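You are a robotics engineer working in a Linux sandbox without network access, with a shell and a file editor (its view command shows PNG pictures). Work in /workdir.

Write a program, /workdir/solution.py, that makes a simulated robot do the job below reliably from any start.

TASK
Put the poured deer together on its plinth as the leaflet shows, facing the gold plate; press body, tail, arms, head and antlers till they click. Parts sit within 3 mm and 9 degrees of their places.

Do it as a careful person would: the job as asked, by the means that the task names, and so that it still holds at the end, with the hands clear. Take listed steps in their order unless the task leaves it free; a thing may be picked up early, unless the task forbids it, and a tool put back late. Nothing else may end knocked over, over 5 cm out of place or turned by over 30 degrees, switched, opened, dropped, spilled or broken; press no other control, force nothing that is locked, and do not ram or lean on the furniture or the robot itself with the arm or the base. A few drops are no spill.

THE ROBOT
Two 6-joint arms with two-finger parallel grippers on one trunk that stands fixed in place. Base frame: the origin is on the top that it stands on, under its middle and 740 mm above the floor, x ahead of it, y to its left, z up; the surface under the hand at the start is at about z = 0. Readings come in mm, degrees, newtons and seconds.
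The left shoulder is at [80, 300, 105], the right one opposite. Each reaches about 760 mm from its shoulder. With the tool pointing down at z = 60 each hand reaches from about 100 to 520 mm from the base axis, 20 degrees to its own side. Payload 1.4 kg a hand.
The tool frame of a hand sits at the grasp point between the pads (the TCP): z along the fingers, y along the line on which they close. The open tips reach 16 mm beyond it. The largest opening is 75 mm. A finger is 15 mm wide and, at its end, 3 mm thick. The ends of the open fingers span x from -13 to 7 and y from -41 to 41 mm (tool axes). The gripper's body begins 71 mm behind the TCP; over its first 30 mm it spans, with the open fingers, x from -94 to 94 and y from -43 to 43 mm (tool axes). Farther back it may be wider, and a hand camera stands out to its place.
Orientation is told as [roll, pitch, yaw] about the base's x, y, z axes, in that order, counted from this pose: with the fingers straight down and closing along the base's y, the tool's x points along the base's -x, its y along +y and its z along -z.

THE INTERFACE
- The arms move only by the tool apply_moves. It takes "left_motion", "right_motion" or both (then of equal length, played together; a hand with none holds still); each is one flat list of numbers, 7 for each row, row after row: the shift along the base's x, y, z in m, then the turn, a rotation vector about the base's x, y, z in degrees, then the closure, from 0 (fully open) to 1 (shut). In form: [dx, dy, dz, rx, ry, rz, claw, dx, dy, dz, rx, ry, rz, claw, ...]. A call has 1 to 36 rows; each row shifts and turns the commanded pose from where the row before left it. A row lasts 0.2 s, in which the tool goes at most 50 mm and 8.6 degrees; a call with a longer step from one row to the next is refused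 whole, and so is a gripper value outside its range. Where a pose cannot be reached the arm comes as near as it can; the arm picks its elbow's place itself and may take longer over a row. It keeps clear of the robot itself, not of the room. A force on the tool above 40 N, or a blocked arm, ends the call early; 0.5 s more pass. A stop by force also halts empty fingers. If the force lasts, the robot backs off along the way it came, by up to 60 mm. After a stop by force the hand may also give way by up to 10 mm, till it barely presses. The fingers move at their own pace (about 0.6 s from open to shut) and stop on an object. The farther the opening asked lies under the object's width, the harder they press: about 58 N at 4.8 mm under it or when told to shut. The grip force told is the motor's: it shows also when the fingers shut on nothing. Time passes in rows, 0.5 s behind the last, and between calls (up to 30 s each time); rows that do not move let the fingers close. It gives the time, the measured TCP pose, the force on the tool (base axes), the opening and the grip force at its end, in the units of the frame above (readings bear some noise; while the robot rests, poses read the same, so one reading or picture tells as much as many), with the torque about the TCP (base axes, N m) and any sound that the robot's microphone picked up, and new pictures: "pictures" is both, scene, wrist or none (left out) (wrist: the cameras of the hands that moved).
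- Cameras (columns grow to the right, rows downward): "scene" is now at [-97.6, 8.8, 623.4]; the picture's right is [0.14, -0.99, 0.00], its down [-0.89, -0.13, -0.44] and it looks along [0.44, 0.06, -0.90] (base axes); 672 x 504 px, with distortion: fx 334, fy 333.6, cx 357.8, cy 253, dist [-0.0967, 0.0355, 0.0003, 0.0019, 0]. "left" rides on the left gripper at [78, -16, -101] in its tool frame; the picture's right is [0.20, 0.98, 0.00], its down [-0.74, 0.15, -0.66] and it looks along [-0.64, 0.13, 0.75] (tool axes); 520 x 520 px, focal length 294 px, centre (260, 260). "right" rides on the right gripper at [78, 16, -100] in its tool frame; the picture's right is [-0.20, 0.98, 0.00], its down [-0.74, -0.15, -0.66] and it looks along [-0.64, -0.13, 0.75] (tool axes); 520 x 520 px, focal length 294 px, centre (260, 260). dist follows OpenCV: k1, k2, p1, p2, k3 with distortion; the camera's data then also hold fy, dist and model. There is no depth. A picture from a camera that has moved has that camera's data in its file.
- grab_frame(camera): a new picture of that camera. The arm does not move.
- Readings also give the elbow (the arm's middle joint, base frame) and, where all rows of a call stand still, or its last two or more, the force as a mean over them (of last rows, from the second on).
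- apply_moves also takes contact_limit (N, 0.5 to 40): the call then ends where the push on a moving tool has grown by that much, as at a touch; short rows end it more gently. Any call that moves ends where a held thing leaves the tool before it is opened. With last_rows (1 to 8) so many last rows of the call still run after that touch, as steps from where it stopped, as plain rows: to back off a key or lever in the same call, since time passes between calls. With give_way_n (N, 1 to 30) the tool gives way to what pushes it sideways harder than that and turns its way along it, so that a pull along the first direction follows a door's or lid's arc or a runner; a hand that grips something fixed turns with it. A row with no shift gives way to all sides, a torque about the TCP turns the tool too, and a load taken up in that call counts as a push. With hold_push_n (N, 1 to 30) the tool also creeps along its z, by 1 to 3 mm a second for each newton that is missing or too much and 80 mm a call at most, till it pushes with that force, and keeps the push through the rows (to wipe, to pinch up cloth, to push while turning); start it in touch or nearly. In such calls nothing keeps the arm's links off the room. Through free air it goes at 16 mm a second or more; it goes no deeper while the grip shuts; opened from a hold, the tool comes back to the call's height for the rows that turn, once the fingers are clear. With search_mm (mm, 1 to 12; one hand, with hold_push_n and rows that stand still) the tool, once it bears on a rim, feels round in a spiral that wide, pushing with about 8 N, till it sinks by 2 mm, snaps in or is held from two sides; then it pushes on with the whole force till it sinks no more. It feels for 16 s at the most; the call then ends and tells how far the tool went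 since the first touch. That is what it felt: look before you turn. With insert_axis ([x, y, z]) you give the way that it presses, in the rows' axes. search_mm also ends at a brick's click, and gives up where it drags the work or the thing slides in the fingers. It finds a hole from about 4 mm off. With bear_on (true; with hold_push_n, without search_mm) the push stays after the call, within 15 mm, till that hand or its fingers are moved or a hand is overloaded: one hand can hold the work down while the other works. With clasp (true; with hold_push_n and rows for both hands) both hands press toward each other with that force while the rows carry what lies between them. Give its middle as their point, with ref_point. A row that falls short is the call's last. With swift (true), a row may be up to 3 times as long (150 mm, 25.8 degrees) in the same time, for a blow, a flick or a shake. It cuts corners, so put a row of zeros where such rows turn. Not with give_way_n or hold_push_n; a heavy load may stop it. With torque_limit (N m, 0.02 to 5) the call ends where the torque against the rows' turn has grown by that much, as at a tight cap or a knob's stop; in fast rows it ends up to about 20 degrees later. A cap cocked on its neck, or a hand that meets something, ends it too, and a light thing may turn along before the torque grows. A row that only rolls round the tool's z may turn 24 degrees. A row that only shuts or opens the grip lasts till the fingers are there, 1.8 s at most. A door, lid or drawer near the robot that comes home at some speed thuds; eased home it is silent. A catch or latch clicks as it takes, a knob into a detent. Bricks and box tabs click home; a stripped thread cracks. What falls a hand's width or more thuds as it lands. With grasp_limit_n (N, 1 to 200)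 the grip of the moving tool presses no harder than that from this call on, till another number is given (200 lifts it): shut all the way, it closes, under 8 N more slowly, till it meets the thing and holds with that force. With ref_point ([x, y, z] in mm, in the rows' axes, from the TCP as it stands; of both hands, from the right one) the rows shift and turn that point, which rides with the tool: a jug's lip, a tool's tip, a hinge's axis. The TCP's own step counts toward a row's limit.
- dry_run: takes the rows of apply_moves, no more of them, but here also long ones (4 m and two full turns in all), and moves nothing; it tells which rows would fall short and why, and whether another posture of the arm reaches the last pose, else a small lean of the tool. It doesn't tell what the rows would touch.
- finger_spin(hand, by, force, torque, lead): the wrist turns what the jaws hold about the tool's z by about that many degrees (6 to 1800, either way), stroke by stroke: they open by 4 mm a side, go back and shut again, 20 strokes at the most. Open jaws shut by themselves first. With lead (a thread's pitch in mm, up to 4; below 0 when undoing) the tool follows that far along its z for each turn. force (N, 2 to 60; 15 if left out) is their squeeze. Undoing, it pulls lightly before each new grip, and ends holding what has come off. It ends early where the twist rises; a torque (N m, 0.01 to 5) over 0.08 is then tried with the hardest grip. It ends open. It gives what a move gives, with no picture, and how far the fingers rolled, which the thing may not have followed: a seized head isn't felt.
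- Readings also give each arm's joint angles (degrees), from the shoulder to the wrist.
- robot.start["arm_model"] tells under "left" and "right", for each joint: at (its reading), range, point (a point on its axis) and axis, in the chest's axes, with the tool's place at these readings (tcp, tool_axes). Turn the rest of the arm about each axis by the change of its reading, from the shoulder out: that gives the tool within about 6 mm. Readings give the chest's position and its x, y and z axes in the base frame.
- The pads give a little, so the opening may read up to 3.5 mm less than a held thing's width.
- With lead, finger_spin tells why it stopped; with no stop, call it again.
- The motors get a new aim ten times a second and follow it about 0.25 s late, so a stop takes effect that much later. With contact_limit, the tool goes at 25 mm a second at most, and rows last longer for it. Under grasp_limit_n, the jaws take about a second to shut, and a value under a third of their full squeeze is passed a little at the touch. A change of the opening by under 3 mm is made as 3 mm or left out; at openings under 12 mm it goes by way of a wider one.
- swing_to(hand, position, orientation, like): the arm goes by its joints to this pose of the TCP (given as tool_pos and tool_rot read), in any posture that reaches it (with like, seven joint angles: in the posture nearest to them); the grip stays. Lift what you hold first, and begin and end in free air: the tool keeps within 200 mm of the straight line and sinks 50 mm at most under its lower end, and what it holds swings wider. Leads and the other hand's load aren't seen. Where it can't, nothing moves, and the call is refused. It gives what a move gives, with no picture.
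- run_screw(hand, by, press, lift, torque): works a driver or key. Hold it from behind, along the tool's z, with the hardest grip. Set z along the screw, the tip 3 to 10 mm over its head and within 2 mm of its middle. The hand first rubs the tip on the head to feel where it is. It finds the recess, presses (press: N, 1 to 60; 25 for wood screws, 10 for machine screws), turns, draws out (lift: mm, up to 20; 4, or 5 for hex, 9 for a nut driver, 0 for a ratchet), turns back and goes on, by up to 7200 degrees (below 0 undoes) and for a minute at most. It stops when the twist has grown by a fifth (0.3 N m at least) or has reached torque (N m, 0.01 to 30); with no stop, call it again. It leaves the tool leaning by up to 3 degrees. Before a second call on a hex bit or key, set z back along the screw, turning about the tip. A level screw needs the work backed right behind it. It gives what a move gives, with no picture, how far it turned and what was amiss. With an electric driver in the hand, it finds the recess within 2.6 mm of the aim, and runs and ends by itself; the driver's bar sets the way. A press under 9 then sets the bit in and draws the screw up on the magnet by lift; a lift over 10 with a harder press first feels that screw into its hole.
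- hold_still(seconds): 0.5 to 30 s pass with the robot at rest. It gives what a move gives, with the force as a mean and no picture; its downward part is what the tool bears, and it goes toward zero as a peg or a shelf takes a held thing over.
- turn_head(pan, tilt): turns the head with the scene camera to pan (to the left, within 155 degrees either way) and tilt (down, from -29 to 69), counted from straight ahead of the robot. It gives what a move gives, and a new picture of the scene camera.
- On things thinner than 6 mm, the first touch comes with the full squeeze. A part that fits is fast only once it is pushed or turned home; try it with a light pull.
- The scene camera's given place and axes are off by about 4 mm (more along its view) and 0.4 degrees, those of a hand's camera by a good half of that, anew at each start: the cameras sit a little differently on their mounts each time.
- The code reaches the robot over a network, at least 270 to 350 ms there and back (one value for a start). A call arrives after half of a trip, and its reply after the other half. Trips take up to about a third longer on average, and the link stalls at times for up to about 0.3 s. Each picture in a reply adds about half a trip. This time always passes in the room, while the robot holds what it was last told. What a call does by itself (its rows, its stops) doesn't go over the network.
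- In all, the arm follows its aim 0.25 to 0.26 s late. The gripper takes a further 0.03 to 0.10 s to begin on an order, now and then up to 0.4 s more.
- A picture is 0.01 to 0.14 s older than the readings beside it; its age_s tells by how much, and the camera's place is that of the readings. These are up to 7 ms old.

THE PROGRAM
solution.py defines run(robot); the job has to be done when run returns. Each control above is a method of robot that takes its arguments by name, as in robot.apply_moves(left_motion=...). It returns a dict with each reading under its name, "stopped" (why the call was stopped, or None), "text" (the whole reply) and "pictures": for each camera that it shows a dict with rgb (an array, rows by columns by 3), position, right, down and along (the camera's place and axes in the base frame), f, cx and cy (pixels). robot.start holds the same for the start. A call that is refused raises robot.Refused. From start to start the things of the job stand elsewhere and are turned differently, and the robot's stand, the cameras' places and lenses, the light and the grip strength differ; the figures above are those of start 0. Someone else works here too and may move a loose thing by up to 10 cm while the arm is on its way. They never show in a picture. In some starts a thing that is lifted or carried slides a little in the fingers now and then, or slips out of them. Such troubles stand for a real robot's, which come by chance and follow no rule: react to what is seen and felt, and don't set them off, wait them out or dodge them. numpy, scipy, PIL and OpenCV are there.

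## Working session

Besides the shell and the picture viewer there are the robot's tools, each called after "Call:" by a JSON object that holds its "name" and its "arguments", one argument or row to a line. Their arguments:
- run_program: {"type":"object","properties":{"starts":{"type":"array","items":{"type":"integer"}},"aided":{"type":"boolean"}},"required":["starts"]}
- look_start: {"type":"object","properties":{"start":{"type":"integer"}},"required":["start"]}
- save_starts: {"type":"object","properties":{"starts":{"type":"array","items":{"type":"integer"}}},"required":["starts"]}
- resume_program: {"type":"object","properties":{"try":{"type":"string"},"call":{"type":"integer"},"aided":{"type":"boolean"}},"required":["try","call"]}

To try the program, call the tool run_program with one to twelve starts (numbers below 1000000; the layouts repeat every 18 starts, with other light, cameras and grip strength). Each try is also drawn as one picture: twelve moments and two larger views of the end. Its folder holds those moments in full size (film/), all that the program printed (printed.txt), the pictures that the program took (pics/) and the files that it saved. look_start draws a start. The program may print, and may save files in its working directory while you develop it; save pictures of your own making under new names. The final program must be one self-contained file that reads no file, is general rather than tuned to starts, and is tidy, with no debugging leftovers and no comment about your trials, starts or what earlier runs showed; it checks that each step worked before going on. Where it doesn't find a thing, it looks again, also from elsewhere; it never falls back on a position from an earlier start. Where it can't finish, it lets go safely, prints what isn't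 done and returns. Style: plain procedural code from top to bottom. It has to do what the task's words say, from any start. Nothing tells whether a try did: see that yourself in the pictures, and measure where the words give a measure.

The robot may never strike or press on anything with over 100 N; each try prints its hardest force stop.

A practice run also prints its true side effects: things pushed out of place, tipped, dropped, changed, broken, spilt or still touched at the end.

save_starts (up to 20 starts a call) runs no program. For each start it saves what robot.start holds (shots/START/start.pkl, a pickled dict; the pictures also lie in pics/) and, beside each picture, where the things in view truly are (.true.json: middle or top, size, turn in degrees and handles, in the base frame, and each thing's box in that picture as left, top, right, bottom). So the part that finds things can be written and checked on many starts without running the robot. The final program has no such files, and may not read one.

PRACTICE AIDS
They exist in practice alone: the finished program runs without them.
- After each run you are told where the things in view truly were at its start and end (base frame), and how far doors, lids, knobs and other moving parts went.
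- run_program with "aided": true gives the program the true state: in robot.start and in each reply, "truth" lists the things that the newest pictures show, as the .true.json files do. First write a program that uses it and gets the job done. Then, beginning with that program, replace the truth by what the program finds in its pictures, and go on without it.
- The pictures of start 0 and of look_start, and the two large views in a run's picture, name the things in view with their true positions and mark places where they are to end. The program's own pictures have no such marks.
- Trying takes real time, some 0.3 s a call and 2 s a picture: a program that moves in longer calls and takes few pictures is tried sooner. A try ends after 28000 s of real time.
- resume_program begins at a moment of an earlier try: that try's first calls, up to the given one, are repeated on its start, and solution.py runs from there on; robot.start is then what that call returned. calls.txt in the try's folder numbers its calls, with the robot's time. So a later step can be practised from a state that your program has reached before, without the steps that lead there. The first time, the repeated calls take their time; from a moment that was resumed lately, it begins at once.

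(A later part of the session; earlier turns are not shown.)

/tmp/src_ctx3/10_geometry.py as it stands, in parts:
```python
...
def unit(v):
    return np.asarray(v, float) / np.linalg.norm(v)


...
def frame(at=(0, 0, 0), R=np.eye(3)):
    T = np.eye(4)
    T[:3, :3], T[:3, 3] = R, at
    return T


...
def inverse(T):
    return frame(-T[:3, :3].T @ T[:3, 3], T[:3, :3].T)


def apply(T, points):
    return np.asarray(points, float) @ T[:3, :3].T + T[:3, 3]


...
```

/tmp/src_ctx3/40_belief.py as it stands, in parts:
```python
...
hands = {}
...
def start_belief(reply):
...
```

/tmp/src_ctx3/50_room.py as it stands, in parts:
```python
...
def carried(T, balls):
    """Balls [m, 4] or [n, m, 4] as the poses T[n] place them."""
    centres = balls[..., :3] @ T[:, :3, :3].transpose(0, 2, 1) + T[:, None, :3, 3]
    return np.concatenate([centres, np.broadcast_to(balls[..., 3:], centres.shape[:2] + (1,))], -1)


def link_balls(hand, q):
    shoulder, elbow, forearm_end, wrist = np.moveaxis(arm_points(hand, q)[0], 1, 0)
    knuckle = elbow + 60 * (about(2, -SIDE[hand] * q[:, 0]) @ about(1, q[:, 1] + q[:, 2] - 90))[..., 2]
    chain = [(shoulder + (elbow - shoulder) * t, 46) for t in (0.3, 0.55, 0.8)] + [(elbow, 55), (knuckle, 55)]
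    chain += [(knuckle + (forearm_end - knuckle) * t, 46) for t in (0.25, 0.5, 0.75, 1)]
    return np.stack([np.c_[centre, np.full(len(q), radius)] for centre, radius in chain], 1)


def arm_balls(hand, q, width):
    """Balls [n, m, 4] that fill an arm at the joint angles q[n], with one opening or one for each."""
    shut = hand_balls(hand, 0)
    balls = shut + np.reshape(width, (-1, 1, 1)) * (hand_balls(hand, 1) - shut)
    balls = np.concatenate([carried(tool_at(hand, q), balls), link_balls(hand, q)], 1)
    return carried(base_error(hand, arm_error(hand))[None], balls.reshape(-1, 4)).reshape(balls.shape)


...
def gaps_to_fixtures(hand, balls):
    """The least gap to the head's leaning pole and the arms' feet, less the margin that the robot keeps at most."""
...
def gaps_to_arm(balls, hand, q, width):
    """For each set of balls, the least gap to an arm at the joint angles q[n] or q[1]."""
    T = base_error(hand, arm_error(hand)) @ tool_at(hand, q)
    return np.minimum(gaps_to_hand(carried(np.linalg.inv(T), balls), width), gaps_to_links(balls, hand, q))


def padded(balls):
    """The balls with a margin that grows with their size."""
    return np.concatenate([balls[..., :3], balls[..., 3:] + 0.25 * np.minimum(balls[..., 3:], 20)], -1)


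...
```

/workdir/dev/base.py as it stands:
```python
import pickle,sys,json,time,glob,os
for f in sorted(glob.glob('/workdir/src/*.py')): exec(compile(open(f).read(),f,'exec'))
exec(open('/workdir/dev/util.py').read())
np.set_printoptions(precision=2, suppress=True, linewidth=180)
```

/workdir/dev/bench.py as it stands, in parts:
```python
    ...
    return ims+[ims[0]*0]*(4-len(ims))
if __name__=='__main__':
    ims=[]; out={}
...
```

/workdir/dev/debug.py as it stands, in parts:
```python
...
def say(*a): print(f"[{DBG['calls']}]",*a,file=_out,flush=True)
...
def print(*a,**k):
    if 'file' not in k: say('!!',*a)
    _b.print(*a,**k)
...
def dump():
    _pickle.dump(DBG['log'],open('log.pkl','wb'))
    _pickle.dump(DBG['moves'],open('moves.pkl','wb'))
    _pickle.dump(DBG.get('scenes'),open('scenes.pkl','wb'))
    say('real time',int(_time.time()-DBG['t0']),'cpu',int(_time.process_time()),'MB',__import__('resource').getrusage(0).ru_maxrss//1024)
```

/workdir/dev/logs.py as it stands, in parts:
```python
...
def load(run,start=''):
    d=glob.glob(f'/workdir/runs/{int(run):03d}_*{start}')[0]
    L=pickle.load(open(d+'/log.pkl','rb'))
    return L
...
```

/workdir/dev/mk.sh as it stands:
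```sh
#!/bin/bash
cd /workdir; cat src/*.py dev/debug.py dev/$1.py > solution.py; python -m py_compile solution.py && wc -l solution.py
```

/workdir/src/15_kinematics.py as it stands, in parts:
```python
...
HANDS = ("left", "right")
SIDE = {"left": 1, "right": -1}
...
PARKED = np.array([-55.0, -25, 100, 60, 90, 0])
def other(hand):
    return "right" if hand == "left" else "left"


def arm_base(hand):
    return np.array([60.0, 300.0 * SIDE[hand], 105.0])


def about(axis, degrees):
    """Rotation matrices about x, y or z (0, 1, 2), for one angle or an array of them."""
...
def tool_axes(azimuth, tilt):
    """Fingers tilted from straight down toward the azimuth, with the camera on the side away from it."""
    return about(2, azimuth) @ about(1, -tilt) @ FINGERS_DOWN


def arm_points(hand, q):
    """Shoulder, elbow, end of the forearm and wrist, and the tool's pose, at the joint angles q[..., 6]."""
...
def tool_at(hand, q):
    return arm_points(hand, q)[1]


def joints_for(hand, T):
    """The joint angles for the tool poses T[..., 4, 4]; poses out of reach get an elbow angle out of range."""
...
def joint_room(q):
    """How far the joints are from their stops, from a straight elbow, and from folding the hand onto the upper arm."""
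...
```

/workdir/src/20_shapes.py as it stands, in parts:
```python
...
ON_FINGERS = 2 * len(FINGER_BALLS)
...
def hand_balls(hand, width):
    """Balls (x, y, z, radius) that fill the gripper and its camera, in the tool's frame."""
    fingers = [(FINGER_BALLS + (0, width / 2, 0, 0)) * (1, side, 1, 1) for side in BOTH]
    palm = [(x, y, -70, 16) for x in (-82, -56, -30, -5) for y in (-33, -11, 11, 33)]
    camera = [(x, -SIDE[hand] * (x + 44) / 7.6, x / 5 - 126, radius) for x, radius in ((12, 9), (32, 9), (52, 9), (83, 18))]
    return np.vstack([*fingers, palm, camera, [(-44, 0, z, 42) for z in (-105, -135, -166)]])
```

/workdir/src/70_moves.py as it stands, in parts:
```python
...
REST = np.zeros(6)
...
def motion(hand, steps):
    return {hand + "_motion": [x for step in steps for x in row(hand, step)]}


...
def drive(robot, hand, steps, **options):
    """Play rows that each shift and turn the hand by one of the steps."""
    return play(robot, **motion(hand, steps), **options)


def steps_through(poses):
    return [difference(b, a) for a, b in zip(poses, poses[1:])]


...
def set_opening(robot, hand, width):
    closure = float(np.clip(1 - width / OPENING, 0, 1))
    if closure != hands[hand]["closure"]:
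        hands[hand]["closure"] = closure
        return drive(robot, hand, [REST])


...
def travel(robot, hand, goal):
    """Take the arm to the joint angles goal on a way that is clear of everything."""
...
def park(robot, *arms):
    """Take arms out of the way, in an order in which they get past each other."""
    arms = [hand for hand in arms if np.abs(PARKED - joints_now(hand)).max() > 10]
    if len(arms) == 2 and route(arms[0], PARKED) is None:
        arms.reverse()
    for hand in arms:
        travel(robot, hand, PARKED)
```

```bash
cd /workdir; cat > dev/e13.py <<'E'
def run(robot):
    start_belief(robot.start); seed=int(abs(robot.start['left_tool_pos'][2]*10+robot.start['right_tool_pos'][2]*100)); rng=np.random.default_rng(seed); out=[]; t0=_time.time()
    park(robot,*HANDS); h='right' if seed%3 else 'left'; s=-SIDE[h]
    travel(robot,h,np.array([45.,10,75,40,90,0])); q0=joints_for(h,hands[h]['read']); w=(75,45,15,30)[seed%4]; set_opening(robot,h,w); drive(robot,h,[REST]*3); w=hands[h]['width']
    q0=joints_for(h,hands[h]['read']); qo=joints_for(other(h),hands[other(h)]['read'])
    def gap(Q):
        B=padded(arm_balls(h,Q,w)); return np.minimum(gaps_to_fixtures(h,B),gaps_to_arm(B,other(h),qo[None],75)-15)
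    while len(out)<1500 and _time.time()-t0<900:
        kind=len(out)%4
        for _ in range(1000):
            p=[rng.uniform((20,90,5),(220,440,150)),rng.uniform((20,-170,5),(190,170,200)),rng.uniform((20,-460,5),(230,-120,200)),rng.uniform((40,100,5),(170,230,60))][kind]*(1,s,1)
            T=frame(p,tool_axes(rng.uniform(-180,180),np.degrees(np.arccos(rng.uniform(0.1,1))))@about(2,rng.uniform(-180,180)))
            q=joints_for(h,T)
            if joint_room(q)<2: continue
            d=unit(rng.normal(size=3)+(0.5,0,0.5)); far=joints_for(h,frame(85*d)@T)
            if joint_room(far)<4: continue
            Q=np.r_[np.linspace(q0,far,8)[1:],np.linspace(far,q,30)[1:]]
            g=gap(Q[[3,4,5,6,-1]])
            if g[:4].min()>18 and g[4]<-15 and joint_room(Q).min()>2: break
        P=[hands[h]['read'],*tool_at(h,Q)]
        try: r=robot.dry_run(**motion(h,steps_through(P)))
        except robot.Refused as e: say('refused',str(e)[:100]); continue
        out.append((h,w,qo,Q,r['text']))
    _pickle.dump(out,open('probe.pkl','wb')); say(len(out),h,w)
E
dev/mk.sh e13
```

```text
2893 solution.py
```

Call:
{"name": "run_program", "arguments": {
  "starts": [1,2,3,4,5,6],
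  "aided": true
}}

```text
start 1: the program ran to its end; ended at 713 s after 1435 calls; force stops 0; side effects: none; picture: runs/032_start1/film.png
truly, at the start (base frame, mm): figure plinth middle [414.0, 221.0, 32.0], turned 7.0 degrees; deer leg middle [156.0, -31.0, 18.0], turned -61.0 degrees; deer leg middle [309.0, 7.0, 18.0], turned 111.0 degrees; bell collar middle [272.0, -104.0, 6.0], turned -22.0 degrees; deer body middle [475.0, 28.0, 37.0], turned -121.0 degrees; deer head middle [172.0, 211.0, 23.0], turned -2.0 degrees; deer tail middle [415.0, -143.0, 51.0], turned -87.0 degrees; deer arm middle [251.0, -257.0, 10.0], turned 139.0 degrees; antler middle [402.0, -102.0, 61.0], turned -177.0 degrees; deer arm middle [312.0, -178.0, 10.0], turned -42.0 degrees; antler middle [408.0, -227.0, 61.0], turned 3.0 degrees; figure parts rack middle [411.0, -143.0, 22.0], turned -87.0 degrees; deer leaflet middle [654.0, 61.0, 133.0], turned -95.0 degrees
truly, at the end (base frame, mm): figure plinth middle [414.0, 221.0, 32.0], turned 7.0 degrees; deer leg middle [156.0, -31.0, 18.0], turned -61.0 degrees; deer leg middle [309.0, 7.0, 18.0], turned 111.0 degrees; bell collar middle [272.0, -104.0, 6.0], turned -22.0 degrees; deer body middle [475.0, 28.0, 37.0], turned -121.0 degrees; deer head middle [172.0, 211.0, 23.0], turned -2.0 degrees; deer tail middle [415.0, -143.0, 51.0], turned -87.0 degrees; deer arm middle [251.0, -257.0, 10.0], turned 139.0 degrees; antler middle [402.0, -102.0, 61.0], turned -177.0 degrees; deer arm middle [312.0, -178.0, 10.0], turned -42.0 degrees; antler middle [408.0, -227.0, 61.0], turned 3.0 degrees; figure parts rack middle [411.0, -143.0, 22.0], turned -87.0 degrees; deer leaflet middle [654.0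, 61.0, 133.0], turned -95.0 degrees

start 2: the program ran to its end; ended at 716 s after 1475 calls; force stops 0; side effects: none; picture: runs/032_start2/film.png
truly, at the start (base frame, mm): figure plinth middle [202.0, 221.0, 32.0], turned -161.0 degrees; deer leg middle [286.0, -54.0, 18.0], turned -26.0 degrees; deer leg middle [273.0, 14.0, 18.0], turned -159.0 degrees; bell collar middle [409.0, -58.0, 6.0], turned -35.0 degrees; deer body middle [523.0, 247.0, 37.0], turned 31.0 degrees; deer head middle [199.0, 87.0, 23.0], turned -84.0 degrees; deer tail middle [389.0, -264.0, 51.0], turned -99.0 degrees; deer arm middle [216.0, -110.0, 10.0], turned -93.0 degrees; antler middle [384.0, -221.0, 61.0], turned 171.0 degrees; deer arm middle [221.0, -222.0, 10.0], turned 144.0 degrees; antler middle [365.0, -346.0, 61.0], turned -9.0 degrees; figure parts rack middle [385.0, -264.0, 22.0], turned -99.0 degrees; deer leaflet middle [624.0, -83.0, 133.0], turned -99.0 degrees
truly, at the end (base frame, mm): figure plinth middle [202.0, 221.0, 32.0], turned -161.0 degrees; deer leg middle [286.0, -54.0, 18.0], turned -26.0 degrees; deer leg middle [273.0, 14.0, 18.0], turned -159.0 degrees; bell collar middle [409.0, -58.0, 6.0], turned -35.0 degrees; deer body middle [523.0, 247.0, 37.0], turned 31.0 degrees; deer head middle [199.0, 87.0, 23.0], turned -84.0 degrees; deer tail middle [389.0, -264.0, 51.0], turned -99.0 degrees; deer arm middle [216.0, -110.0, 10.0], turned -93.0 degrees; antler middle [384.0, -221.0, 61.0], turned 171.0 degrees; deer arm middle [221.0, -222.0, 10.0], turned 144.0 degrees; antler middle [365.0, -346.0, 61.0], turned -9.0 degrees; deer leaflet middle [624.0, -83.0, 133.0], turned -99.0 degrees; figure parts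 rack middle [385.0, -264.0, 22.0], turned -99.0 degrees

start 3: the program ran to its end; ended at 705 s after 1480 calls; force stops 0; side effects: none; picture: runs/032_start3/film.png
truly, at the start (base frame, mm): figure plinth middle [180.0, 83.0, 32.0], turned 2.0 degrees; deer leg middle [489.0, -57.0, 18.0], turned -172.0 degrees; deer leg middle [396.0, -70.0, 18.0], turned -150.0 degrees; bell collar middle [383.0, -1.0, 6.0], turned -35.0 degrees; deer body middle [510.0, 242.0, 37.0], turned 109.0 degrees; deer head middle [311.0, 356.0, 23.0], turned 159.0 degrees; deer tail middle [292.0, -172.0, 51.0], turned -96.0 degrees; deer arm middle [465.0, -321.0, 10.0], turned 153.0 degrees; antler middle [286.0, -129.0, 61.0], turned 174.0 degrees; deer arm middle [245.0, -178.0, 10.0], turned -50.0 degrees; antler middle [272.0, -254.0, 61.0], turned -6.0 degrees; figure parts rack middle [289.0, -171.0, 22.0], turned -96.0 degrees; deer leaflet middle [666.0, -35.0, 133.0], turned -91.0 degrees
truly, at the end (base frame, mm): figure plinth middle [180.0, 83.0, 32.0], turned 2.0 degrees; deer leg middle [489.0, -57.0, 18.0], turned -172.0 degrees; deer leg middle [396.0, -70.0, 18.0], turned -150.0 degrees; bell collar middle [383.0, -1.0, 6.0], turned -35.0 degrees; deer body middle [510.0, 242.0, 37.0], turned 109.0 degrees; deer head middle [311.0, 356.0, 23.0], turned 159.0 degrees; deer tail middle [292.0, -172.0, 51.0], turned -96.0 degrees; deer arm middle [465.0, -321.0, 10.0], turned 153.0 degrees; antler middle [286.0, -129.0, 61.0], turned 174.0 degrees; deer arm middle [245.0, -178.0, 10.0], turned -50.0 degrees; antler middle [272.0, -254.0, 61.0], turned -6.0 degrees; deer leaflet middle [666.0, -35.0, 133.0], turned -91.0 degrees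; figure parts rack middle [289.0, -171.0, 22.0], turned -96.0 degrees

start 4: the program ran to its end; ended at 740 s after 1420 calls; force stops 0; side effects: none; picture: runs/032_start4/film.png
truly, at the start (base frame, mm): figure plinth middle [297.0, 70.0, 32.0], turned -147.0 degrees; deer leg middle [205.0, 260.0, 18.0], turned -176.0 degrees; deer leg middle [297.0, 230.0, 18.0], turned 80.0 degrees; bell collar middle [158.0, -118.0, 6.0], turned -125.0 degrees; deer body middle [128.0, 47.0, 37.0], turned 87.0 degrees; deer head middle [125.0, 178.0, 23.0], turned -167.0 degrees; deer tail middle [323.0, -149.0, 51.0], turned -72.0 degrees; deer arm middle [394.0, -333.0, 10.0], turned -81.0 degrees; antler middle [299.0, -113.0, 61.0], turned -162.0 degrees; deer arm middle [425.0, 74.0, 10.0], turned -63.0 degrees; antler middle [338.0, -233.0, 61.0], turned 18.0 degrees; figure parts rack middle [319.0, -150.0, 22.0], turned -72.0 degrees; deer leaflet middle [582.0, 111.0, 133.0], turned -90.0 degrees
truly, at the end (base frame, mm): figure plinth middle [297.0, 70.0, 32.0], turned -147.0 degrees; deer leg middle [205.0, 260.0, 18.0], turned -176.0 degrees; deer leg middle [297.0, 230.0, 18.0], turned 80.0 degrees; bell collar middle [158.0, -118.0, 6.0], turned -125.0 degrees; deer body middle [128.0, 47.0, 37.0], turned 87.0 degrees; deer head middle [125.0, 178.0, 23.0], turned -167.0 degrees; deer tail middle [323.0, -149.0, 51.0], turned -72.0 degrees; deer arm middle [394.0, -333.0, 10.0], turned -81.0 degrees; antler middle [299.0, -113.0, 61.0], turned -162.0 degrees; deer arm middle [425.0, 74.0, 10.0], turned -63.0 degrees; antler middle [338.0, -233.0, 61.0], turned 18.0 degrees; deer leaflet middle [582.0, 111.0, 133.0],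 turned -90.0 degrees; figure parts rack middle [319.0, -150.0, 22.0], turned -72.0 degrees

start 5: the program ran to its end; ended at 721 s after 1426 calls; force stops 0; side effects: none; picture: runs/032_start5/film.png
truly, at the start (base frame, mm): figure plinth middle [302.0, 137.0, 32.0], turned -95.0 degrees; deer leg middle [173.0, 225.0, 18.0], turned -47.0 degrees; deer leg middle [129.0, 431.0, 18.0], turned 48.0 degrees; bell collar middle [171.0, 305.0, 6.0], turned 159.0 degrees; deer body middle [358.0, 401.0, 37.0], turned 79.0 degrees; deer head middle [328.0, 256.0, 23.0], turned -170.0 degrees; deer tail middle [247.0, -123.0, 51.0], turned -69.0 degrees; deer arm middle [282.0, -68.0, 10.0], turned -69.0 degrees; antler middle [221.0, -88.0, 61.0], turned -159.0 degrees; deer arm middle [178.0, 46.0, 10.0], turned 17.0 degrees; antler middle [268.0, -206.0, 61.0], turned 21.0 degrees; figure parts rack middle [244.0, -125.0, 22.0], turned -69.0 degrees; deer leaflet middle [609.0, 124.0, 133.0], turned -88.0 degrees
truly, at the end (base frame, mm): figure plinth middle [302.0, 137.0, 32.0], turned -95.0 degrees; deer leg middle [173.0, 225.0, 18.0], turned -47.0 degrees; bell collar middle [171.0, 305.0, 6.0], turned 159.0 degrees; deer body middle [358.0, 401.0, 37.0], turned 79.0 degrees; deer head middle [328.0, 256.0, 23.0], turned -170.0 degrees; deer tail middle [247.0, -123.0, 51.0], turned -69.0 degrees; deer arm middle [282.0, -68.0, 10.0], turned -69.0 degrees; antler middle [221.0, -88.0, 61.0], turned -159.0 degrees; deer arm middle [178.0, 46.0, 10.0], turned 17.0 degrees; antler middle [268.0, -206.0, 61.0], turned 21.0 degrees; deer leaflet middle [609.0, 124.0, 133.0], turned -88.0 degrees; figure parts rack middle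 [244.0, -125.0, 22.0], turned -69.0 degrees

start 6: the program ran to its end; ended at 701 s after 1477 calls; force stops 0; side effects: none; picture: runs/032_start6/film.png
truly, at the start (base frame, mm): figure plinth middle [225.0, -42.0, 32.0], turned -116.0 degrees; deer leg middle [305.0, 167.0, 18.0], turned -95.0 degrees; deer leg middle [434.0, 150.0, 18.0], turned 103.0 degrees; bell collar middle [351.0, -142.0, 6.0], turned 58.0 degrees; deer body middle [126.0, 112.0, 37.0], turned 154.0 degrees; deer head middle [465.0, 358.0, 23.0], turned 85.0 degrees; deer tail middle [449.0, -139.0, 51.0], turned -81.0 degrees; deer arm middle [307.0, 80.0, 10.0], turned -12.0 degrees; antler middle [431.0, -99.0, 61.0], turned -171.0 degrees; deer arm middle [468.0, -341.0, 10.0], turned -77.0 degrees; antler middle [450.0, -224.0, 61.0], turned 9.0 degrees; figure parts rack middle [445.0, -140.0, 22.0], turned -81.0 degrees; deer leaflet middle [645.0, 31.0, 133.0], turned -100.0 degrees
truly, at the end (base frame, mm): figure plinth middle [225.0, -42.0, 32.0], turned -116.0 degrees; deer leg middle [305.0, 167.0, 18.0], turned -95.0 degrees; deer leg middle [434.0, 150.0, 18.0], turned 103.0 degrees; bell collar middle [351.0, -142.0, 6.0], turned 58.0 degrees; deer body middle [126.0, 112.0, 37.0], turned 154.0 degrees; deer head middle [465.0, 358.0, 23.0], turned 85.0 degrees; deer tail middle [449.0, -139.0, 51.0], turned -81.0 degrees; deer arm middle [307.0, 80.0, 10.0], turned -12.0 degrees; antler middle [431.0, -99.0, 61.0], turned -171.0 degrees; deer arm middle [468.0, -341.0, 10.0], turned -77.0 degrees; antler middle [450.0, -224.0, 61.0], turned 9.0 degrees; deer leaflet middle [645.0, 31.0, 133.0], turned -100.0 degrees; figure parts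 rack middle [445.0, -140.0, 22.0], turned -81.0 degrees
```

```bash
cd /workdir; cat > dev/t16.py <<'E'
exec(open('/workdir/dev/logs.py').read())
import re,collections
rows=[]
for f in sorted(glob.glob('/workdir/runs/032*/probe.pkl')):
    for i,(h,w,qo,Q,t) in enumerate(pickle.load(open(f,'rb'))):
        m=re.search(r'\(row (\d+): ([^;]*); short by ([\d.]+)',t)
        if m: rows.append((i%4,Q,int(m[1])-1,m[2],float(m[3]),h,w,qo))
        elif 'every row' in t: rows.append((i%4,Q,len(Q),'',0,h,w,qo))
    print(f,h,w,qo.round())
print(collections.Counter((r[0],r[3][-12:],r[2]>7) for r in rows))
print(collections.Counter(r[4] for r in rows if 7<r[2]<36))
pickle.dump(rows,open('/workdir/dev/rows.pkl','wb'))
E
export OMP_NUM_THREADS=1 OPENBLAS_NUM_THREADS=1; python dev/t16.py
```

```text
/workdir/runs/032_start1/probe.pkl right 45.1 [-55. -25.  99.  60.  90.  -0.]
/workdir/runs/032_start2/probe.pkl left 29.6 [-55. -25. 100.  59.  90.  -0.]
/workdir/runs/032_start3/probe.pkl right 75.0 [-55. -25. 100.  59.  90.  -0.]
/workdir/runs/032_start4/probe.pkl right 45.1 [-55. -25. 100.  59.  90.  -0.]
/workdir/runs/032_start5/probe.pkl right 75.0 [-55. -25. 100.  59.  90.   0.]
/workdir/runs/032_start6/probe.pkl right 44.9 [-55. -25. 100.  59.  90.  -0.]
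Counter({(2, '', True): 1782, (1, "robot's body", True): 1564, (3, "robot's body", True): 1391, (0, "robot's body", True): 797, (0, '', True): 759, (3, '', True): 681, (0, 'he other arm', True): 616, (1, '', True): 538, (2, "robot's body", True): 342, (3, 'he other arm', True): 95, (1, 'he other arm', True): 70, (2, "robot's body", False): 46, (1, 'he other arm', False): 1, (3, 'he other arm', False): 1, (0, 'he other arm', False): 1, (3, "robot's body", False): 1})
Counter({4.0: 1552, 5.0: 1477, 3.0: 1211, 6.0: 625, 7.0: 10})
```

```bash
cd /workdir; cat > dev/t17.py <<'E'
exec(open('/workdir/dev/logs.py').read())
rows=pickle.load(open('/workdir/dev/rows.pkl','rb'))
# everything as the right hand
def frames(h,q):
    P,T=arm_points(h,q); plane=about(2,-SIDE[h]*q[:,0])
    def F(R,o):
        M=np.tile(np.eye(4),(len(q),1,1)); M[:,:3,:3]=R; M[:,:3,3]=o; return M
    return {'tool':T,'link':F(plane@about(1,q[:,1]+q[:,2]+q[:,3]-180),P[:,3]),'fore':F(plane@about(1,q[:,1]+q[:,2]-90),P[:,1]),'upper':F(plane@about(1,q[:,1]),P[:,0])}
Qb,Wb,Kb,Yb=[],[],[],[]; Qo,Wo=[],[]
for k,Q,n,why,s,h,w,qo in rows:
    if n<=7: continue
    if n<36:
        T=tool_at('right',Q); d=np.r_[0,np.cumsum(np.linalg.norm(np.diff(T[:,:3,3],axis=0),axis=1))]
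        at=d[n]-s+0.3
        if at<d[6]: continue
        Qb.append([np.interp(at,d,Q[:,j]) for j in range(6)]); Wb.append(w); Kb.append(k); Yb.append('other' in why)
        Qo+= [Q[i] for i in range(7,n-3,8)]; Wo+=[w]*len(range(7,n-3,8))
    else: Qo+=[Q[-2],Q[-6],Q[-12]]; Wo+=[w]*3
Qb,Wb,Kb,Yb,Qo,Wo=map(np.array,(Qb,Wb,Kb,Yb,Qo,Wo))
E
cat > dev/t18.py <<'E'
exec(open('/workdir/dev/t17.py').read())
start_belief(pickle.load(open('shots/1/start.pkl','rb'))); h='right'
B=arm_balls(h,Qb,Wb)
P=lambda x:np.percentile(x,[0,2,10,25,50,75,90,98,100]).round()
groups={'fing':slice(0,ON_FINGERS),'palm':slice(ON_FINGERS,ON_FINGERS+16),'stalk':slice(ON_FINGERS+16,ON_FINGERS+19),'cam':slice(ON_FINGERS+19,ON_FINGERS+20),'motor':slice(ON_FINGERS+20,ON_FINGERS+23),'upper':slice(ON_FINGERS+23,ON_FINGERS+28),'fore':slice(ON_FINGERS+28,None)}
x,y,z,r=np.moveaxis(B,-1,0)
obs={'pole':np.hypot(x+z/4,y)-r}
for f in HANDS:
    ahead, aside = np.abs(x - 60), np.abs(y - arm_base(f)[1])
    obs['col'+f]=np.sqrt(ahead ** 2 + aside ** 2 + np.maximum(z - 105, 0) ** 2)-r
    obs['plate'+f]=np.sqrt(sum(np.maximum(off, 0) ** 2 for off in (ahead - 35, aside - 100, z - 20)))-r
off={'pole':50,'colleft':60,'colright':55,'plateleft':25,'plateright':25}
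keys=[(g,o) for g in groups for o in obs if not(g=='upper' and 'right' in o)]
G=np.stack([obs[o][:,groups[g]].min(1) for g,o in keys],1); best=(G-[off[o] for g,o in keys]).argmin(1)
for i,k in enumerate(keys):
    m=(best==i)&~Yb
    if m.sum()>5: print(k,m.sum(),P(G[m,i]))
E
export OMP_NUM_THREADS=1 OPENBLAS_NUM_THREADS=1; python dev/t18.py
```

```text
('fing', 'pole') 396 [28. 32. 37. 43. 52. 59. 64. 67. 73.]
('fing', 'colleft') 50 [22. 46. 53. 58. 62. 68. 71. 75. 75.]
('fing', 'plateleft') 1195 [-4. -0.  8. 14. 22. 31. 38. 41. 44.]
('fing', 'plateright') 131 [-9. -3. -0.  5. 13. 21. 26. 43. 56.]
('palm', 'pole') 437 [24. 26. 32. 37. 44. 54. 61. 68. 80.]
('palm', 'colleft') 13 [44. 45. 51. 52. 58. 61. 68. 73. 75.]
('palm', 'plateleft') 44 [-1.  3.  6.  9. 20. 27. 34. 58. 72.]
('palm', 'plateright') 6 [13. 14. 18. 24. 28. 44. 51. 52. 53.]
('stalk', 'pole') 11 [21. 22. 22. 26. 39. 41. 50. 55. 56.]
('cam', 'pole') 761 [15. 23. 29. 35. 45. 54. 60. 64. 67.]
('cam', 'colleft') 10 [45. 45. 45. 52. 64. 67. 67. 68. 68.]
('cam', 'plateleft') 61 [-6.  4. 10. 17. 28. 35. 37. 40. 40.]
('cam', 'plateright') 96 [-2.  2. 13. 20. 29. 35. 36. 38. 39.]
('motor', 'pole') 646 [15. 20. 25. 31. 38. 47. 55. 68. 85.]
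('fore', 'pole') 231 [18. 28. 32. 38. 43. 53. 61. 72. 81.]
```

```bash
cd /workdir; cat >> dev/t18.py <<'E'
def plot(pts,cols,ax,lim,size=520):
    im=np.full((size,size,3),255,np.uint8); s=size/(lim[1]-lim[0])
    for v in range(-1000,1000,50):
        u=int((v-lim[0])*s); cv2.line(im,(u,0),(u,size),(220,220,220)); cv2.putText(im,str(v),(u,size-3),0,0.3,(0,0,0))
        u=size-int((v-lim[2])*s); cv2.line(im,(0,u),(size,u),(220,220,220)); cv2.putText(im,str(v),(0,u),0,0.3,(0,0,0))
    for p,c in zip(pts,cols): cv2.circle(im,(int((p[ax[0]]-lim[0])*s),size-int((p[ax[1]]-lim[2])*s)),2,tuple(int(v) for v in c),-1)
    return im
def cm(v,a,b): return cv2.applyColorMap((np.clip((v-a)/(b-a),0,1)*255).astype(np.uint8)[:,None],cv2.COLORMAP_JET)[:,0]
T=tool_at(h,Qb); tip=apply(T,(0,0,10)) if False else (T@(0,0,10,1))[:,:3]; cam=(T@(83,17,-109,1))[:,:3]
m=(best==keys.index(('cam','pole')))&~Yb; n=(best==keys.index(('fing','plateleft')))&~Yb
c2=cam.copy(); c2[:,0]+=c2[:,2]/4
ims=[plot(c2[m],cm(cam[m,2],0,300),(0,1),(-150,150,-150)),plot(cam[m],cm(np.abs(cam[m,1]),0,90),(0,2),(-150,250,0)),plot(tip[n],cm(tip[n,2],0,80),(0,1),(-50,350,100)),plot(tip[n],cm(tip[n,0],0,150),(1,2),(100,400,-50))]
cv2.imwrite('view/a.png',np.vstack([np.hstack(ims[:2]),np.hstack(ims[2:])]))
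E
export OMP_NUM_THREADS=1 OPENBLAS_NUM_THREADS=1; python dev/t18.py >/dev/null
```

```text
(no output)
```

View /workdir/view/a.png

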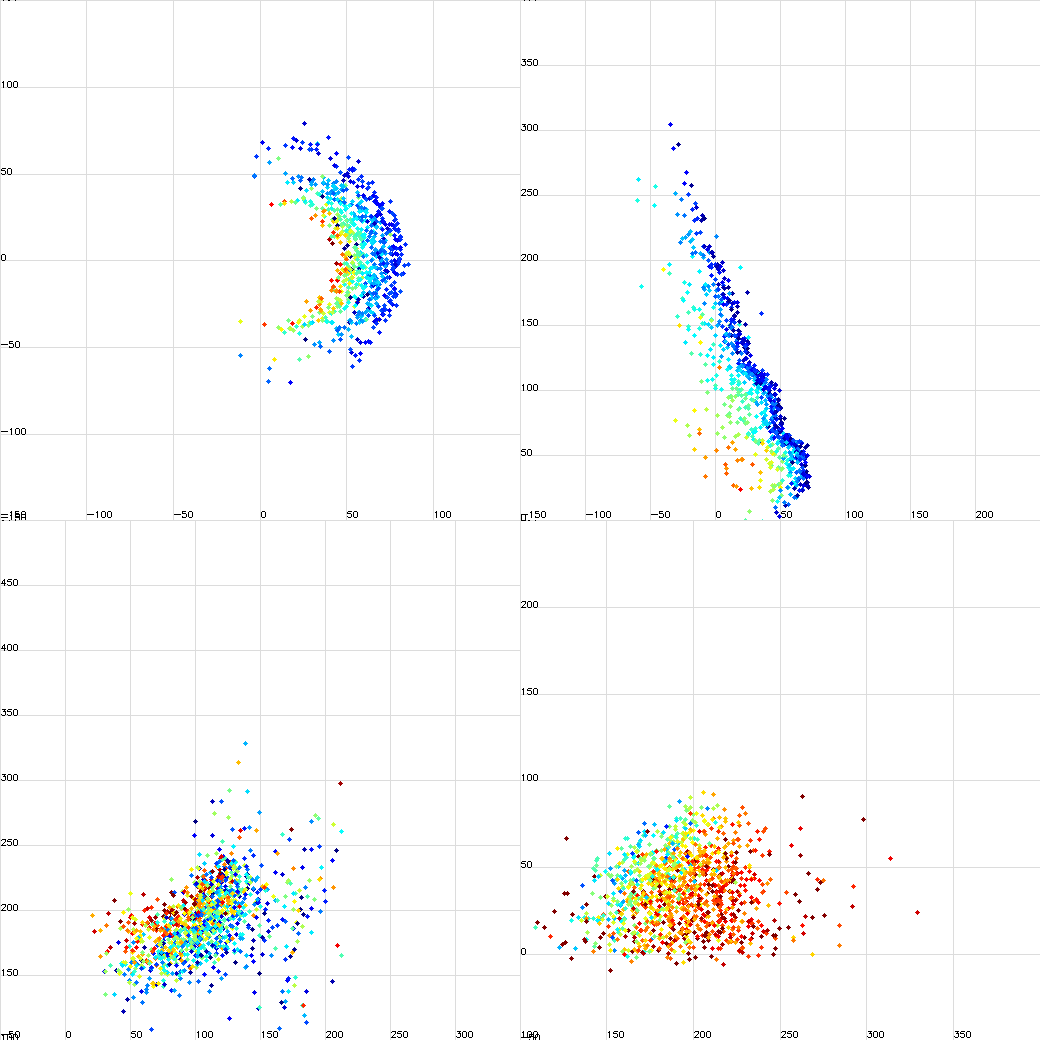

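```bash
cd /workdir; cat > dev/t19.py <<'E'
exec(open('/workdir/dev/t17.py').read())
from scipy.optimize import least_squares
import scipy.sparse as sp
rng=np.random.default_rng(0)
nb=(~Yb).sum(); sel=rng.choice(len(Qo),9000,replace=False)
Qall=np.vstack([Qb[~Yb],Qo[sel],Qb[Yb]]); W=np.r_[Wb[~Yb],Wo[sel],Wb[Yb]]; isb=np.arange(len(Qall))<nb
F=frames('right',Qall)
# moving: frame, x,y,z,r, width factor
M=[['tool',-3,s*2,6,8,s*.5] for s in (1,-1)]+[['tool',-12,s*5,-20,15,s*.5] for s in (1,-1)]+[['tool',-25,s*10,-45,22,s*.5] for s in (1,-1)]
M+=[['tool',x,y,-70,22,0] for x in (-75,-12) for y in (-26,26)]+[['tool',83,17,-109,18,0],['tool',35,10,-119,12,0]]+[['tool',-44,0,z,42,0] for z in (-100,-135,-166)]
M+=[['link',0,0,35,40,0],['link',0,0,74,40,0]]+[['fore',x,0,60,40,0] for x in (60,130,200)]
# static: x,y,z,r, mirrored about y=0 and about the foot
S=[[0,0,35,50],[-22,0,90,38]]+[[60,300+y,10,45] for y in (-75,-25,25,75)]+[[60,300,50,50],[60,300,100,45]]
pole=np.array([0,-0.32,33.])
fr=[m[0] for m in M]; Mv=np.array([m[1:] for m in M],float); Sv=np.array(S,float)
def evaluate(Mv,Sv,pole,fr,jac=False):
    K,N=len(Mv),len(W)
    loc=np.tile(Mv[None,:,:3],(N,1,1)); loc[:,:,1]+=W[:,None]*Mv[:,4]
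    R=np.stack([F[f][:,:3,:3] for f in fr],1); C=np.einsum('nkij,nkj->nki',R,loc)+np.stack([F[f][:,:3,3] for f in fr],1)
    sg=np.where(C[...,1]<0,-1,1); A=C.copy(); A[...,1]*=sg
    D=np.sqrt(np.maximum((A**2).sum(-1)[...,None]-2*A@Sv[:,:3].T+(Sv[:,:3]**2).sum(1),1e-6))-Sv[:,3]
    u=A[...,0]-pole[0]-pole[1]*A[...,2]; c=1/np.hypot(1,pole[1]); dp=np.hypot(u*c,A[...,1])
    G=np.concatenate([D,(dp-pole[2])[...,None]],-1)-Mv[:,3,None]
    best=G.reshape(N,-1).argmin(1); k,j=np.unravel_index(best,G.shape[1:]); i=np.arange(N); g=G[i,k,j]
    if not jac: return g,k,j
    a=A[i,k]; ispole=j==len(Sv); js=np.minimum(j,len(Sv)-1)
    n=a-Sv[js,:3]; n/=np.linalg.norm(n,axis=1,keepdims=True)
    npole=np.c_[u[i,k]*c*c,a[:,1],-u[i,k]*c*c*pole[1]]/dp[i,k,None]; n=np.where(ispole[:,None],npole,n)
    nw=n.copy(); nw[:,1]*=sg[i,k]; nl=np.einsum('nij,ni->nj',R[i,k],nw)
    J=np.zeros((N,K*5+len(Sv)*4+3))
    for d in range(3): J[i,k*5+d]=nl[:,d]; J[i,K*5+js*4+d]=-n[:,d]*~ispole
    J[i,k*5+3]=-1; J[i,k*5+4]=nl[:,1]*W*(Mv[k,4]!=0); J[i,K*5+js*4+3]=-1.0*~ispole
    J[:,-3]=-n[:,0]*ispole; J[:,-2]=-n[:,0]*a[:,2]*ispole; J[:,-1]=-1.0*ispole
    return g,k,j,J
def fit(Mv,Sv,pole,fr,its=25,fixw=False):
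    for it in range(its):
        g,k,j,J=evaluate(Mv,Sv,pole,fr,True); use=isb|(g<0); w=use/np.sqrt(1+(g/(2.5))**2)
        H=J.T@(J*w[:,None]); lam=np.full(len(H),1.0); lam[4:len(Mv)*5:5]=1e9 if fixw else 3000; lam[-2]=1e3
        d=-np.linalg.solve(H+np.diag(lam),J.T@(w*g))
        Mv=Mv+d[:Mv.size].reshape(Mv.shape); Sv=Sv+d[Mv.size:-3].reshape(Sv.shape); pole=pole+d[-3:]
    return Mv,Sv,pole
def report(Mv,Sv,pole,fr,full=True):
    g,k,j=evaluate(Mv,Sv,pole,fr); print('boundary',np.percentile(g[isb],[0,1,5,25,50,75,95,99,100]).round(1),'ok<-2',(g[~isb]<-2).sum())
    if not full: return
    for a,(f,m) in enumerate(zip(fr,Mv)): s=isb&(k==a); print(f,m.round(1),s.sum(),g[s].std().round(1) if s.any() else '')
    for a,m in enumerate([*Sv,pole]): s=isb&(j==a); print(np.round(m,2).tolist(),s.sum(),g[s].std().round(1) if s.any() else '')
if __name__=='__main__':
    Mv,Sv,pole=fit(Mv,Sv,pole,fr,40); report(Mv,Sv,pole,fr); pickle.dump((Mv,Sv,pole,fr),open('/tmp/fit.pkl','wb'))
E
export OMP_NUM_THREADS=1 OPENBLAS_NUM_THREADS=1; time python dev/t19.py
```

```text
boundary [-17.7 -10.6  -6.   -1.8   0.1   2.1   5.7   9.3  17.4] ok<-2 83
tool [-0.2  2.5 11.3  3.5  0.4] 712 3.9
tool [-1.  -6.3 12.5  2.3 -0.4] 275 3.5
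tool [-11.4  -3.2 -25.   21.2   0.5] 393 4.0
tool [-14.3  -1.5 -22.5  17.7  -0.5] 93 2.8
tool [-64.7  -0.3 -61.8  22.6   0.6] 238 4.1
tool [-23.4  -8.9 -53.2  31.3  -0.3] 40 4.5
tool [-84.  -39.  -59.2   9.1   0. ] 95 3.4
tool [-86.5  37.8 -61.6   8.1   0. ] 262 2.9
tool [-12.4 -25.3 -70.7  18.    0. ] 4 1.3
tool [  1.7  38.8 -58.6   7.9   0. ] 115 5.2
tool [  83.5   16.2 -107.5   12.3    0. ] 942 4.1
tool [  38.5   10.8 -114.5    3.3    0. ] 14 2.2
tool [-62.2   9.2 -79.3  33.    0. ] 111 3.0
tool [ -46.1   -8.4 -122.9   33.6    0. ] 35 2.8
tool [ -43.5   -0.2 -174.6   26.7    0. ] 242 1.9
link [ 10.4 -12.9  66.4  59.6   0. ] 274 2.0
link [ 67.6 -15.4   7.5  43.    0. ] 248 3.2
fore [60.  0. 60. 40.  0.] 0 
fore [124.   -0.6  55.7  40.9   0. ] 0 
fore [200.4  -3.   61.5  36.6   0. ] 1 0.0
[15.5, 9.23, 31.5, 40.06] 755 3.8
[5.42, 5.01, 82.03, 30.12] 707 2.7
[69.88, 219.46, 39.47, 36.59] 1461 4.3
[59.8, 252.01, 29.09, 42.31] 8 2.2
[59.48, 327.91, 12.49, 43.33] 2 0.0
[61.82, 370.82, 43.5, 45.09] 91 3.2
[79.16, 262.56, 46.69, 27.97] 35 3.7
[76.5, 314.62, 96.2, 44.48] 7 4.8
[29.85, -0.33, 22.87] 1028 3.0
real	0m7.850s
user	0m6.992s
sys	0m0.773s
```

```bash
cd /workdir; cat > dev/t20.py <<'E'
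__name__='x'
exec(open('/workdir/dev/t19.py').read())
# all boundary points; the parked left arm is among the static spheres (not mirrored)
Qall=np.vstack([Qb,Qo[sel]]); W=np.r_[Wb,Wo[sel]]; isb=np.arange(len(Qall))<len(Qb); F=frames('right',Qall); oth=np.r_[Yb,np.zeros(len(sel),bool)]
U=frames('left',PARKED[None])['upper'][0]
src=open('/workdir/dev/t19.py').read(); a=src.index('def evaluate'); b=src.index('def fit')
exec(src[a:b].replace("    best=G.reshape","    G[:,:,np.flatnonzero(ARM)]+=1000*((C[...,1]<0)|(isb&~oth)[:,None])[...,None]; G[:,:,np.flatnonzero(~np.r_[ARM,False])]+=1000*oth[:,None,None]\n    best=G.reshape"))
Mv,Sv,pole,fr=pickle.load(open('/tmp/fit.pkl','rb'))
Mv[15]=(0,0,74,45,0); Mv[16]=(0,0,30,35,0); Mv[17:,3]=35
Sv=np.vstack([Sv,[[*apply(U,(0,0,z)),55] for z in (0,60,120,180,240)]]); ARM=np.arange(len(Sv))>=8
Mv,Sv,pole=fit(Mv,Sv,pole,fr,30); report(Mv,Sv,pole,fr,False)
def loss(Mv,Sv,pole,fr):
    g=evaluate(Mv,Sv,pole,fr)[0]; return (np.sqrt(1+(g/2.5)**2)-1)[isb|(g<0)].sum()
best=loss(Mv,Sv,pole,fr); t0=time.time()
while time.time()-t0<420:
    g,k,j=evaluate(Mv,Sv,pole,fr); M2,S2,f2,A2=Mv.copy(),Sv.copy(),list(fr),ARM.copy()
    if rng.uniform()<0.55:
        cnt=np.bincount(k[isb],minlength=len(Mv)); a=rng.choice(len(Mv),p=unit(1/(cnt+5.)**.5)**2); b=rng.choice(k[isb],p=g[isb]**2/(g[isb]**2).sum())
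        if a==b: continue
        d=rng.normal(0,9,3); M2[a]=Mv[b]; M2[a,:3]+=d; M2[b,:3]-=d/2; M2[[a,b],3]-=2; f2[a]=fr[b]
    else:
        m=isb&(j<len(Sv)); cnt=np.bincount(j[m],minlength=len(Sv)); a=rng.choice(len(Sv),p=unit(1/(cnt+5.)**.5)**2); b=rng.choice(j[m],p=g[m]**2/(g[m]**2).sum())
        if a==b: continue
        d=rng.normal(0,9,3); S2[a]=Sv[b]; S2[a,:3]+=d; S2[b,:3]-=d/2; S2[[a,b],3]-=2; ARM[a]=ARM[b]
    M2,S2,p2=fit(M2,S2,pole,f2,10); l=loss(M2,S2,p2,f2)
    if l<best: best,Mv,Sv,pole,fr=l,M2,S2,p2,f2
    else: ARM=A2
report(Mv,Sv,pole,fr); print(ARM); print(apply(inverse(U),Sv[ARM,:3]).round()); pickle.dump((Mv,Sv,pole,fr,ARM),open('/tmp/fit2.pkl','wb'))
E
export OMP_NUM_THREADS=1 OPENBLAS_NUM_THREADS=1; grep -n "^import\|^from" dev/base.py; time python dev/t20.py
```

```text
1:import pickle,sys,json,time,glob,os
boundary [-19.8  -9.   -5.6  -1.8   0.1   2.    5.    8.9  31.7] ok<-2 82
boundary [-21.   -7.7  -4.3  -1.5   0.1   1.6   3.9   7.1  33.5] ok<-2 62
tool [-7.2  3.1 13.6 -1.9  0.5] 259 2.2
tool [ -43.3    0.1 -173.2   26.     0. ] 269 2.9
tool [-42.8   7.5 -53.7  20.2   0.4] 151 2.4
tool [-18.7  -4.8 -44.2  27.9  -0.4] 113 4.0
tool [-82.8  17.7 -60.6   9.9   0.4] 536 2.3
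tool [ 2.4 -2.2 12.4  1.  -0.5] 235 2.2
tool [  94.7   32.3 -110.8   -4.9    0. ] 258 3.2
tool [ 3.9  2.8 13.2 -0.9  0.5] 559 2.4
tool [-81.1 -38.5 -58.3  10.    0. ] 144 3.7
link [ 88.1  14.7 -17.2   3.6   0. ] 204 3.5
tool [ 103.8   12.2 -108.4   -6.1    0. ] 240 2.6
tool [  32.1    8.1 -106.1    8.     0. ] 23 4.2
tool [-58.8   4.1 -82.8  34.7   0. ] 157 3.0
tool [-8.5  2.7  8.2  1.2 -0.6] 121 2.4
tool [  80.8   15.2 -107.2   11.     0. ] 498 3.3
link [ 0.8  1.9 60.6 41.1  0. ] 263 2.0
link [ 56.9 -15.6   9.9  42.    0. ] 347 3.4
tool [ -0.6  15.9 -52.9   8.2   0.5] 176 2.4
tool [-23.7   5.6 -13.8   3.9   0.4] 152 2.2
tool [  2.2   8.6 -18.4   3.7   0.4] 170 2.7
[20.25, 32.07, 35.57, 23.66] 190 2.7
[4.3, 4.63, 80.71, 32.81] 740 2.2
[52.71, 201.25, 44.98, 22.98] 165 3.6
[88.25, 215.18, 45.66, 20.43] 557 2.3
[79.25, 302.12, 95.01, 49.83] 363 3.6
[50.86, 356.73, 43.95, 61.1] 98 4.8
[75.15, 202.69, 45.47, 21.55] 599 2.8
[86.31, 235.71, 42.93, 25.14] 186 2.7
[57.43, 302.29, 143.71, 50.8] 103 2.8
[34.97, 11.57, 36.65, 23.44] 516 2.5
[56.03, 262.53, 208.76, 28.79] 136 3.2
[38.97, 224.78, 286.96, 29.4] 104 3.8
[34.15, 214.8, 369.12, 54.76] 75 6.1
[30.9, -0.34, 23.69] 1043 2.4
[False False False False  True False False False  True False  True  True  True]
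[[-11. -15.  -6.]
 [ -1.   3.  43.]
 [ -4. -18. 116.]
 [ -8. -26. 205.]
 [ 17. -28. 284.]]
real	7m9.457s
user	6m16.654s
sys	0m52.558s
```

```bash
cd /workdir; sed -n 1,125p src/40_belief.py | grep -n "def reading_at" -B32 -A14; cat > dev/t21.py <<'E'
exec(open('/workdir/dev/t17.py').read())
from scipy.optimize import least_squares
rng=np.random.default_rng(0); sel=rng.choice(len(Qo),6000,replace=False); h='right'
Qall=np.vstack([Qb,Qo[sel]]); W=np.r_[Wb,Wo[sel]]; isb=np.arange(len(Qall))<len(Qb); F=frames('right',Qall); oth=np.r_[Yb,np.zeros(len(sel),bool)]
shut=hand_balls(h,0); hb=shut+W[:,None,None]*(hand_balls(h,1)-shut)
keep=np.r_[np.flatnonzero((np.arange(len(shut))<ON_FINGERS))[::int(sys.argv[1])],np.arange(ON_FINGERS,len(shut))]
B0=np.concatenate([carried(F['tool'],hb[:,keep]),link_balls(h,Qall)[:,5:]],1)
L=link_balls('left',PARKED[None])[0]
names='scale mx mz mr px ps pr fx fz fr bx by bz br cz cr cro ur er'.split()
p0=np.array([0.7,60,5,50,30,-0.33,23,20,36,40,30,90,40,25,140,50,45,1,1])
def model(p,parts=False):
    d=dict(zip(names,p))
    B=np.concatenate([B0,carried(F['link'],np.array([[d['mx'],0,d['mz'],d['mr']]]))],1)
    x,y,z,r=np.moveaxis(B,-1,0); r=r*d['scale']
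    G=[np.hypot((x-d['px']-d['ps']*z)*0.95,y)-d['pr'], np.sqrt((x-d['fx'])**2+y**2+(z-d['fz'])**2)-d['fr']]
    a,s=np.abs(x-60),np.abs(np.abs(y)-300)
    G.append(np.sqrt(sum(np.maximum(o,0)**2 for o in (a-d['bx'],s-d['by'],z-d['bz'])))-d['br'])
    G.append(np.sqrt(a**2+s**2+np.maximum(z-d['cz'],0)**2)-np.where(y>0,d['cr'],d['cro']))
    G.append(np.min([np.linalg.norm(B[...,:3]-l[:3],axis=-1)-l[3]*(d['ur'] if l[3]<50 else d['er']) for l in L[:5]],0))
    G=np.stack(G,1)-r[:,None]
    return (G.min(2),G.min(1).argmin(1)) if parts else G.min((1,2))
def res(p): g=model(p); return np.where(isb,g,np.minimum(g,0))
s=least_squares(res,p0,loss='soft_l1',f_scale=2.5,x_scale=np.abs(p0)/10+.02,max_nfev=25)
print({n:round(v,2) for n,v in zip(names,s.x.tolist())}); G,kb=model(s.x,True); g=G.min(1); P=lambda x:np.percentile(x,[0,1,5,25,50,75,95,99,100]).round(1)
print(P(g[isb]),(g[~isb]<-2).sum())
for j in range(5): m=isb&(G.argmin(1)==j); print(j,m.sum(),P(g[m]))
for lo,hi,n in ((0,len(keep)-23,'fing'),(-28,-12,'palm'),(-12,-9,'stalk'),(-9,-8,'cam'),(-8,-5,'motor'),(-5,-1,'fore'),(-1,0,'j5')):
    N=B0.shape[1]+1; m=isb&(kb>=lo%N)&(kb<(hi%N or N))
    if m.any(): print(n,m.sum(),P(g[m]))
E
export OMP_NUM_THREADS=1 OPENBLAS_NUM_THREADS=1; time python dev/t21.py 3
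```

```text
39-        now.update(then)
40-
41-
42-def read_pose(reply, hand):
43-    R = Rotation.from_euler("xyz", reply[hand + "_tool_rot"], degrees=True).as_matrix()
44-    return frame(reply[hand + "_tool_pos"], R @ FINGERS_DOWN)
45-
46-
47-def bent_joints(hand, q, error):
48-    return error[ZEROS] + np.r_[0, error[SAG] * gravity_load(hand, q), 0]
49-
50-
51-def base_error(hand, error):
52-    return nudged(frame(arm_base(hand)), error[BASE]) @ frame(-arm_base(hand))
53-
54-
55-def true_tool(hand, x):
56-    """Where the tool is, given where it is read and the arm's errors."""
57-    error = x[hands[hand]["slot"]]
58-    q = joints_for(hand, hands[hand]["read"])
59-    return nudged(base_error(hand, error) @ tool_at(hand, q + bent_joints(hand, q, error)), error[WOBBLE])
60-
61-
62-def arm_error(hand):
63-    return belief["mean"][hands[hand]["slot"]]
64-
65-
66-def joints_at(hand, T):
67-    """The true joint angles at which the tool truly is at T[..., 4, 4]."""
68-    return joints_for(hand, inverse(base_error(hand, arm_error(hand))) @ nudged(T, -arm_error(hand)[WOBBLE]))
69-
70-
71:def reading_at(hand, q):
72-    """The pose that is read when the joints truly are at q."""
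73-    return tool_at(hand, q - bent_joints(hand, q - bent_joints(hand, q, arm_error(hand)), arm_error(hand)))
74-
75-
76-def pose_of(name, x=None):
77-    """The pose of a thing, of a hand's tool, or of a hand's camera, which is named (hand, "camera")."""
78-    x = belief["mean"] if x is None else x
79-    if name is None:
80-        return np.eye(4)
81-    if name in HANDS:
82-        return true_tool(name, x)
83-    if isinstance(name, tuple):
84-        hand = hands[name[0]]
85-        return true_tool(name[0], x) @ nudged(hand["mount"], x[hand["slot"]][MOUNT])
{'scale': 0.79, 'mx': 69.1, 'mz': 1.29, 'mr': 34.35, 'px': 33.07, 'ps': -0.35, 'pr': 24.69, 'fx': 1.03, 'fz': 35.44, 'fr': 53.85, 'bx': 17.65, 'by': 86.83, 'bz': 44.25, 'br': 26.74, 'cz': 106.51, 'cr': 60.8, 'cro': 55.29, 'ur': 1.0, 'er': 1.24}
[-38.6 -14.   -9.1  -3.1   0.2   3.8   9.5  13.6  29.1] 167
0 1468 [-22.  -12.   -8.3  -3.3   0.2   4.9  10.   13.8  22.9]
1 1000 [-24.2 -13.   -9.   -3.2   0.1   2.9   8.8  12.6  23.1]
2 1578 [-27.9 -13.1  -8.6  -2.7   0.3   3.4   8.   11.4  18.3]
3 476 [-38.6 -21.6 -12.6  -4.2   0.8   4.7  11.5  15.7  17.1]
4 353 [-18.5 -14.8 -10.   -2.9   0.    3.9  10.1  17.7  29.1]
fing 1970 [-38.6 -14.   -9.   -2.6   0.6   3.8   9.   12.2  16.7]
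palm 768 [-13.9  -8.7  -5.9  -1.2   1.8   5.7  12.3  16.1  23.1]
stalk 19 [-12.7 -12.6 -12.2  -6.8  -4.4  -1.4   3.7   3.9   3.9]
cam 1021 [-29.4 -17.4 -11.   -4.4  -1.4   1.4   6.7   9.4  11.6]
motor 435 [-13.  -11.5  -9.6  -4.8  -2.2   2.1   8.7  12.1  17.5]
fore 130 [-6.7 -1.6  3.   5.3  7.   8.5 11.4 16.6 17.5]
j5 532 [-22.1 -14.5  -8.7  -2.9   0.2   3.2   8.7  15.1  29.1]
real	2m13.919s
user	1m57.536s
sys	0m14.369s
```

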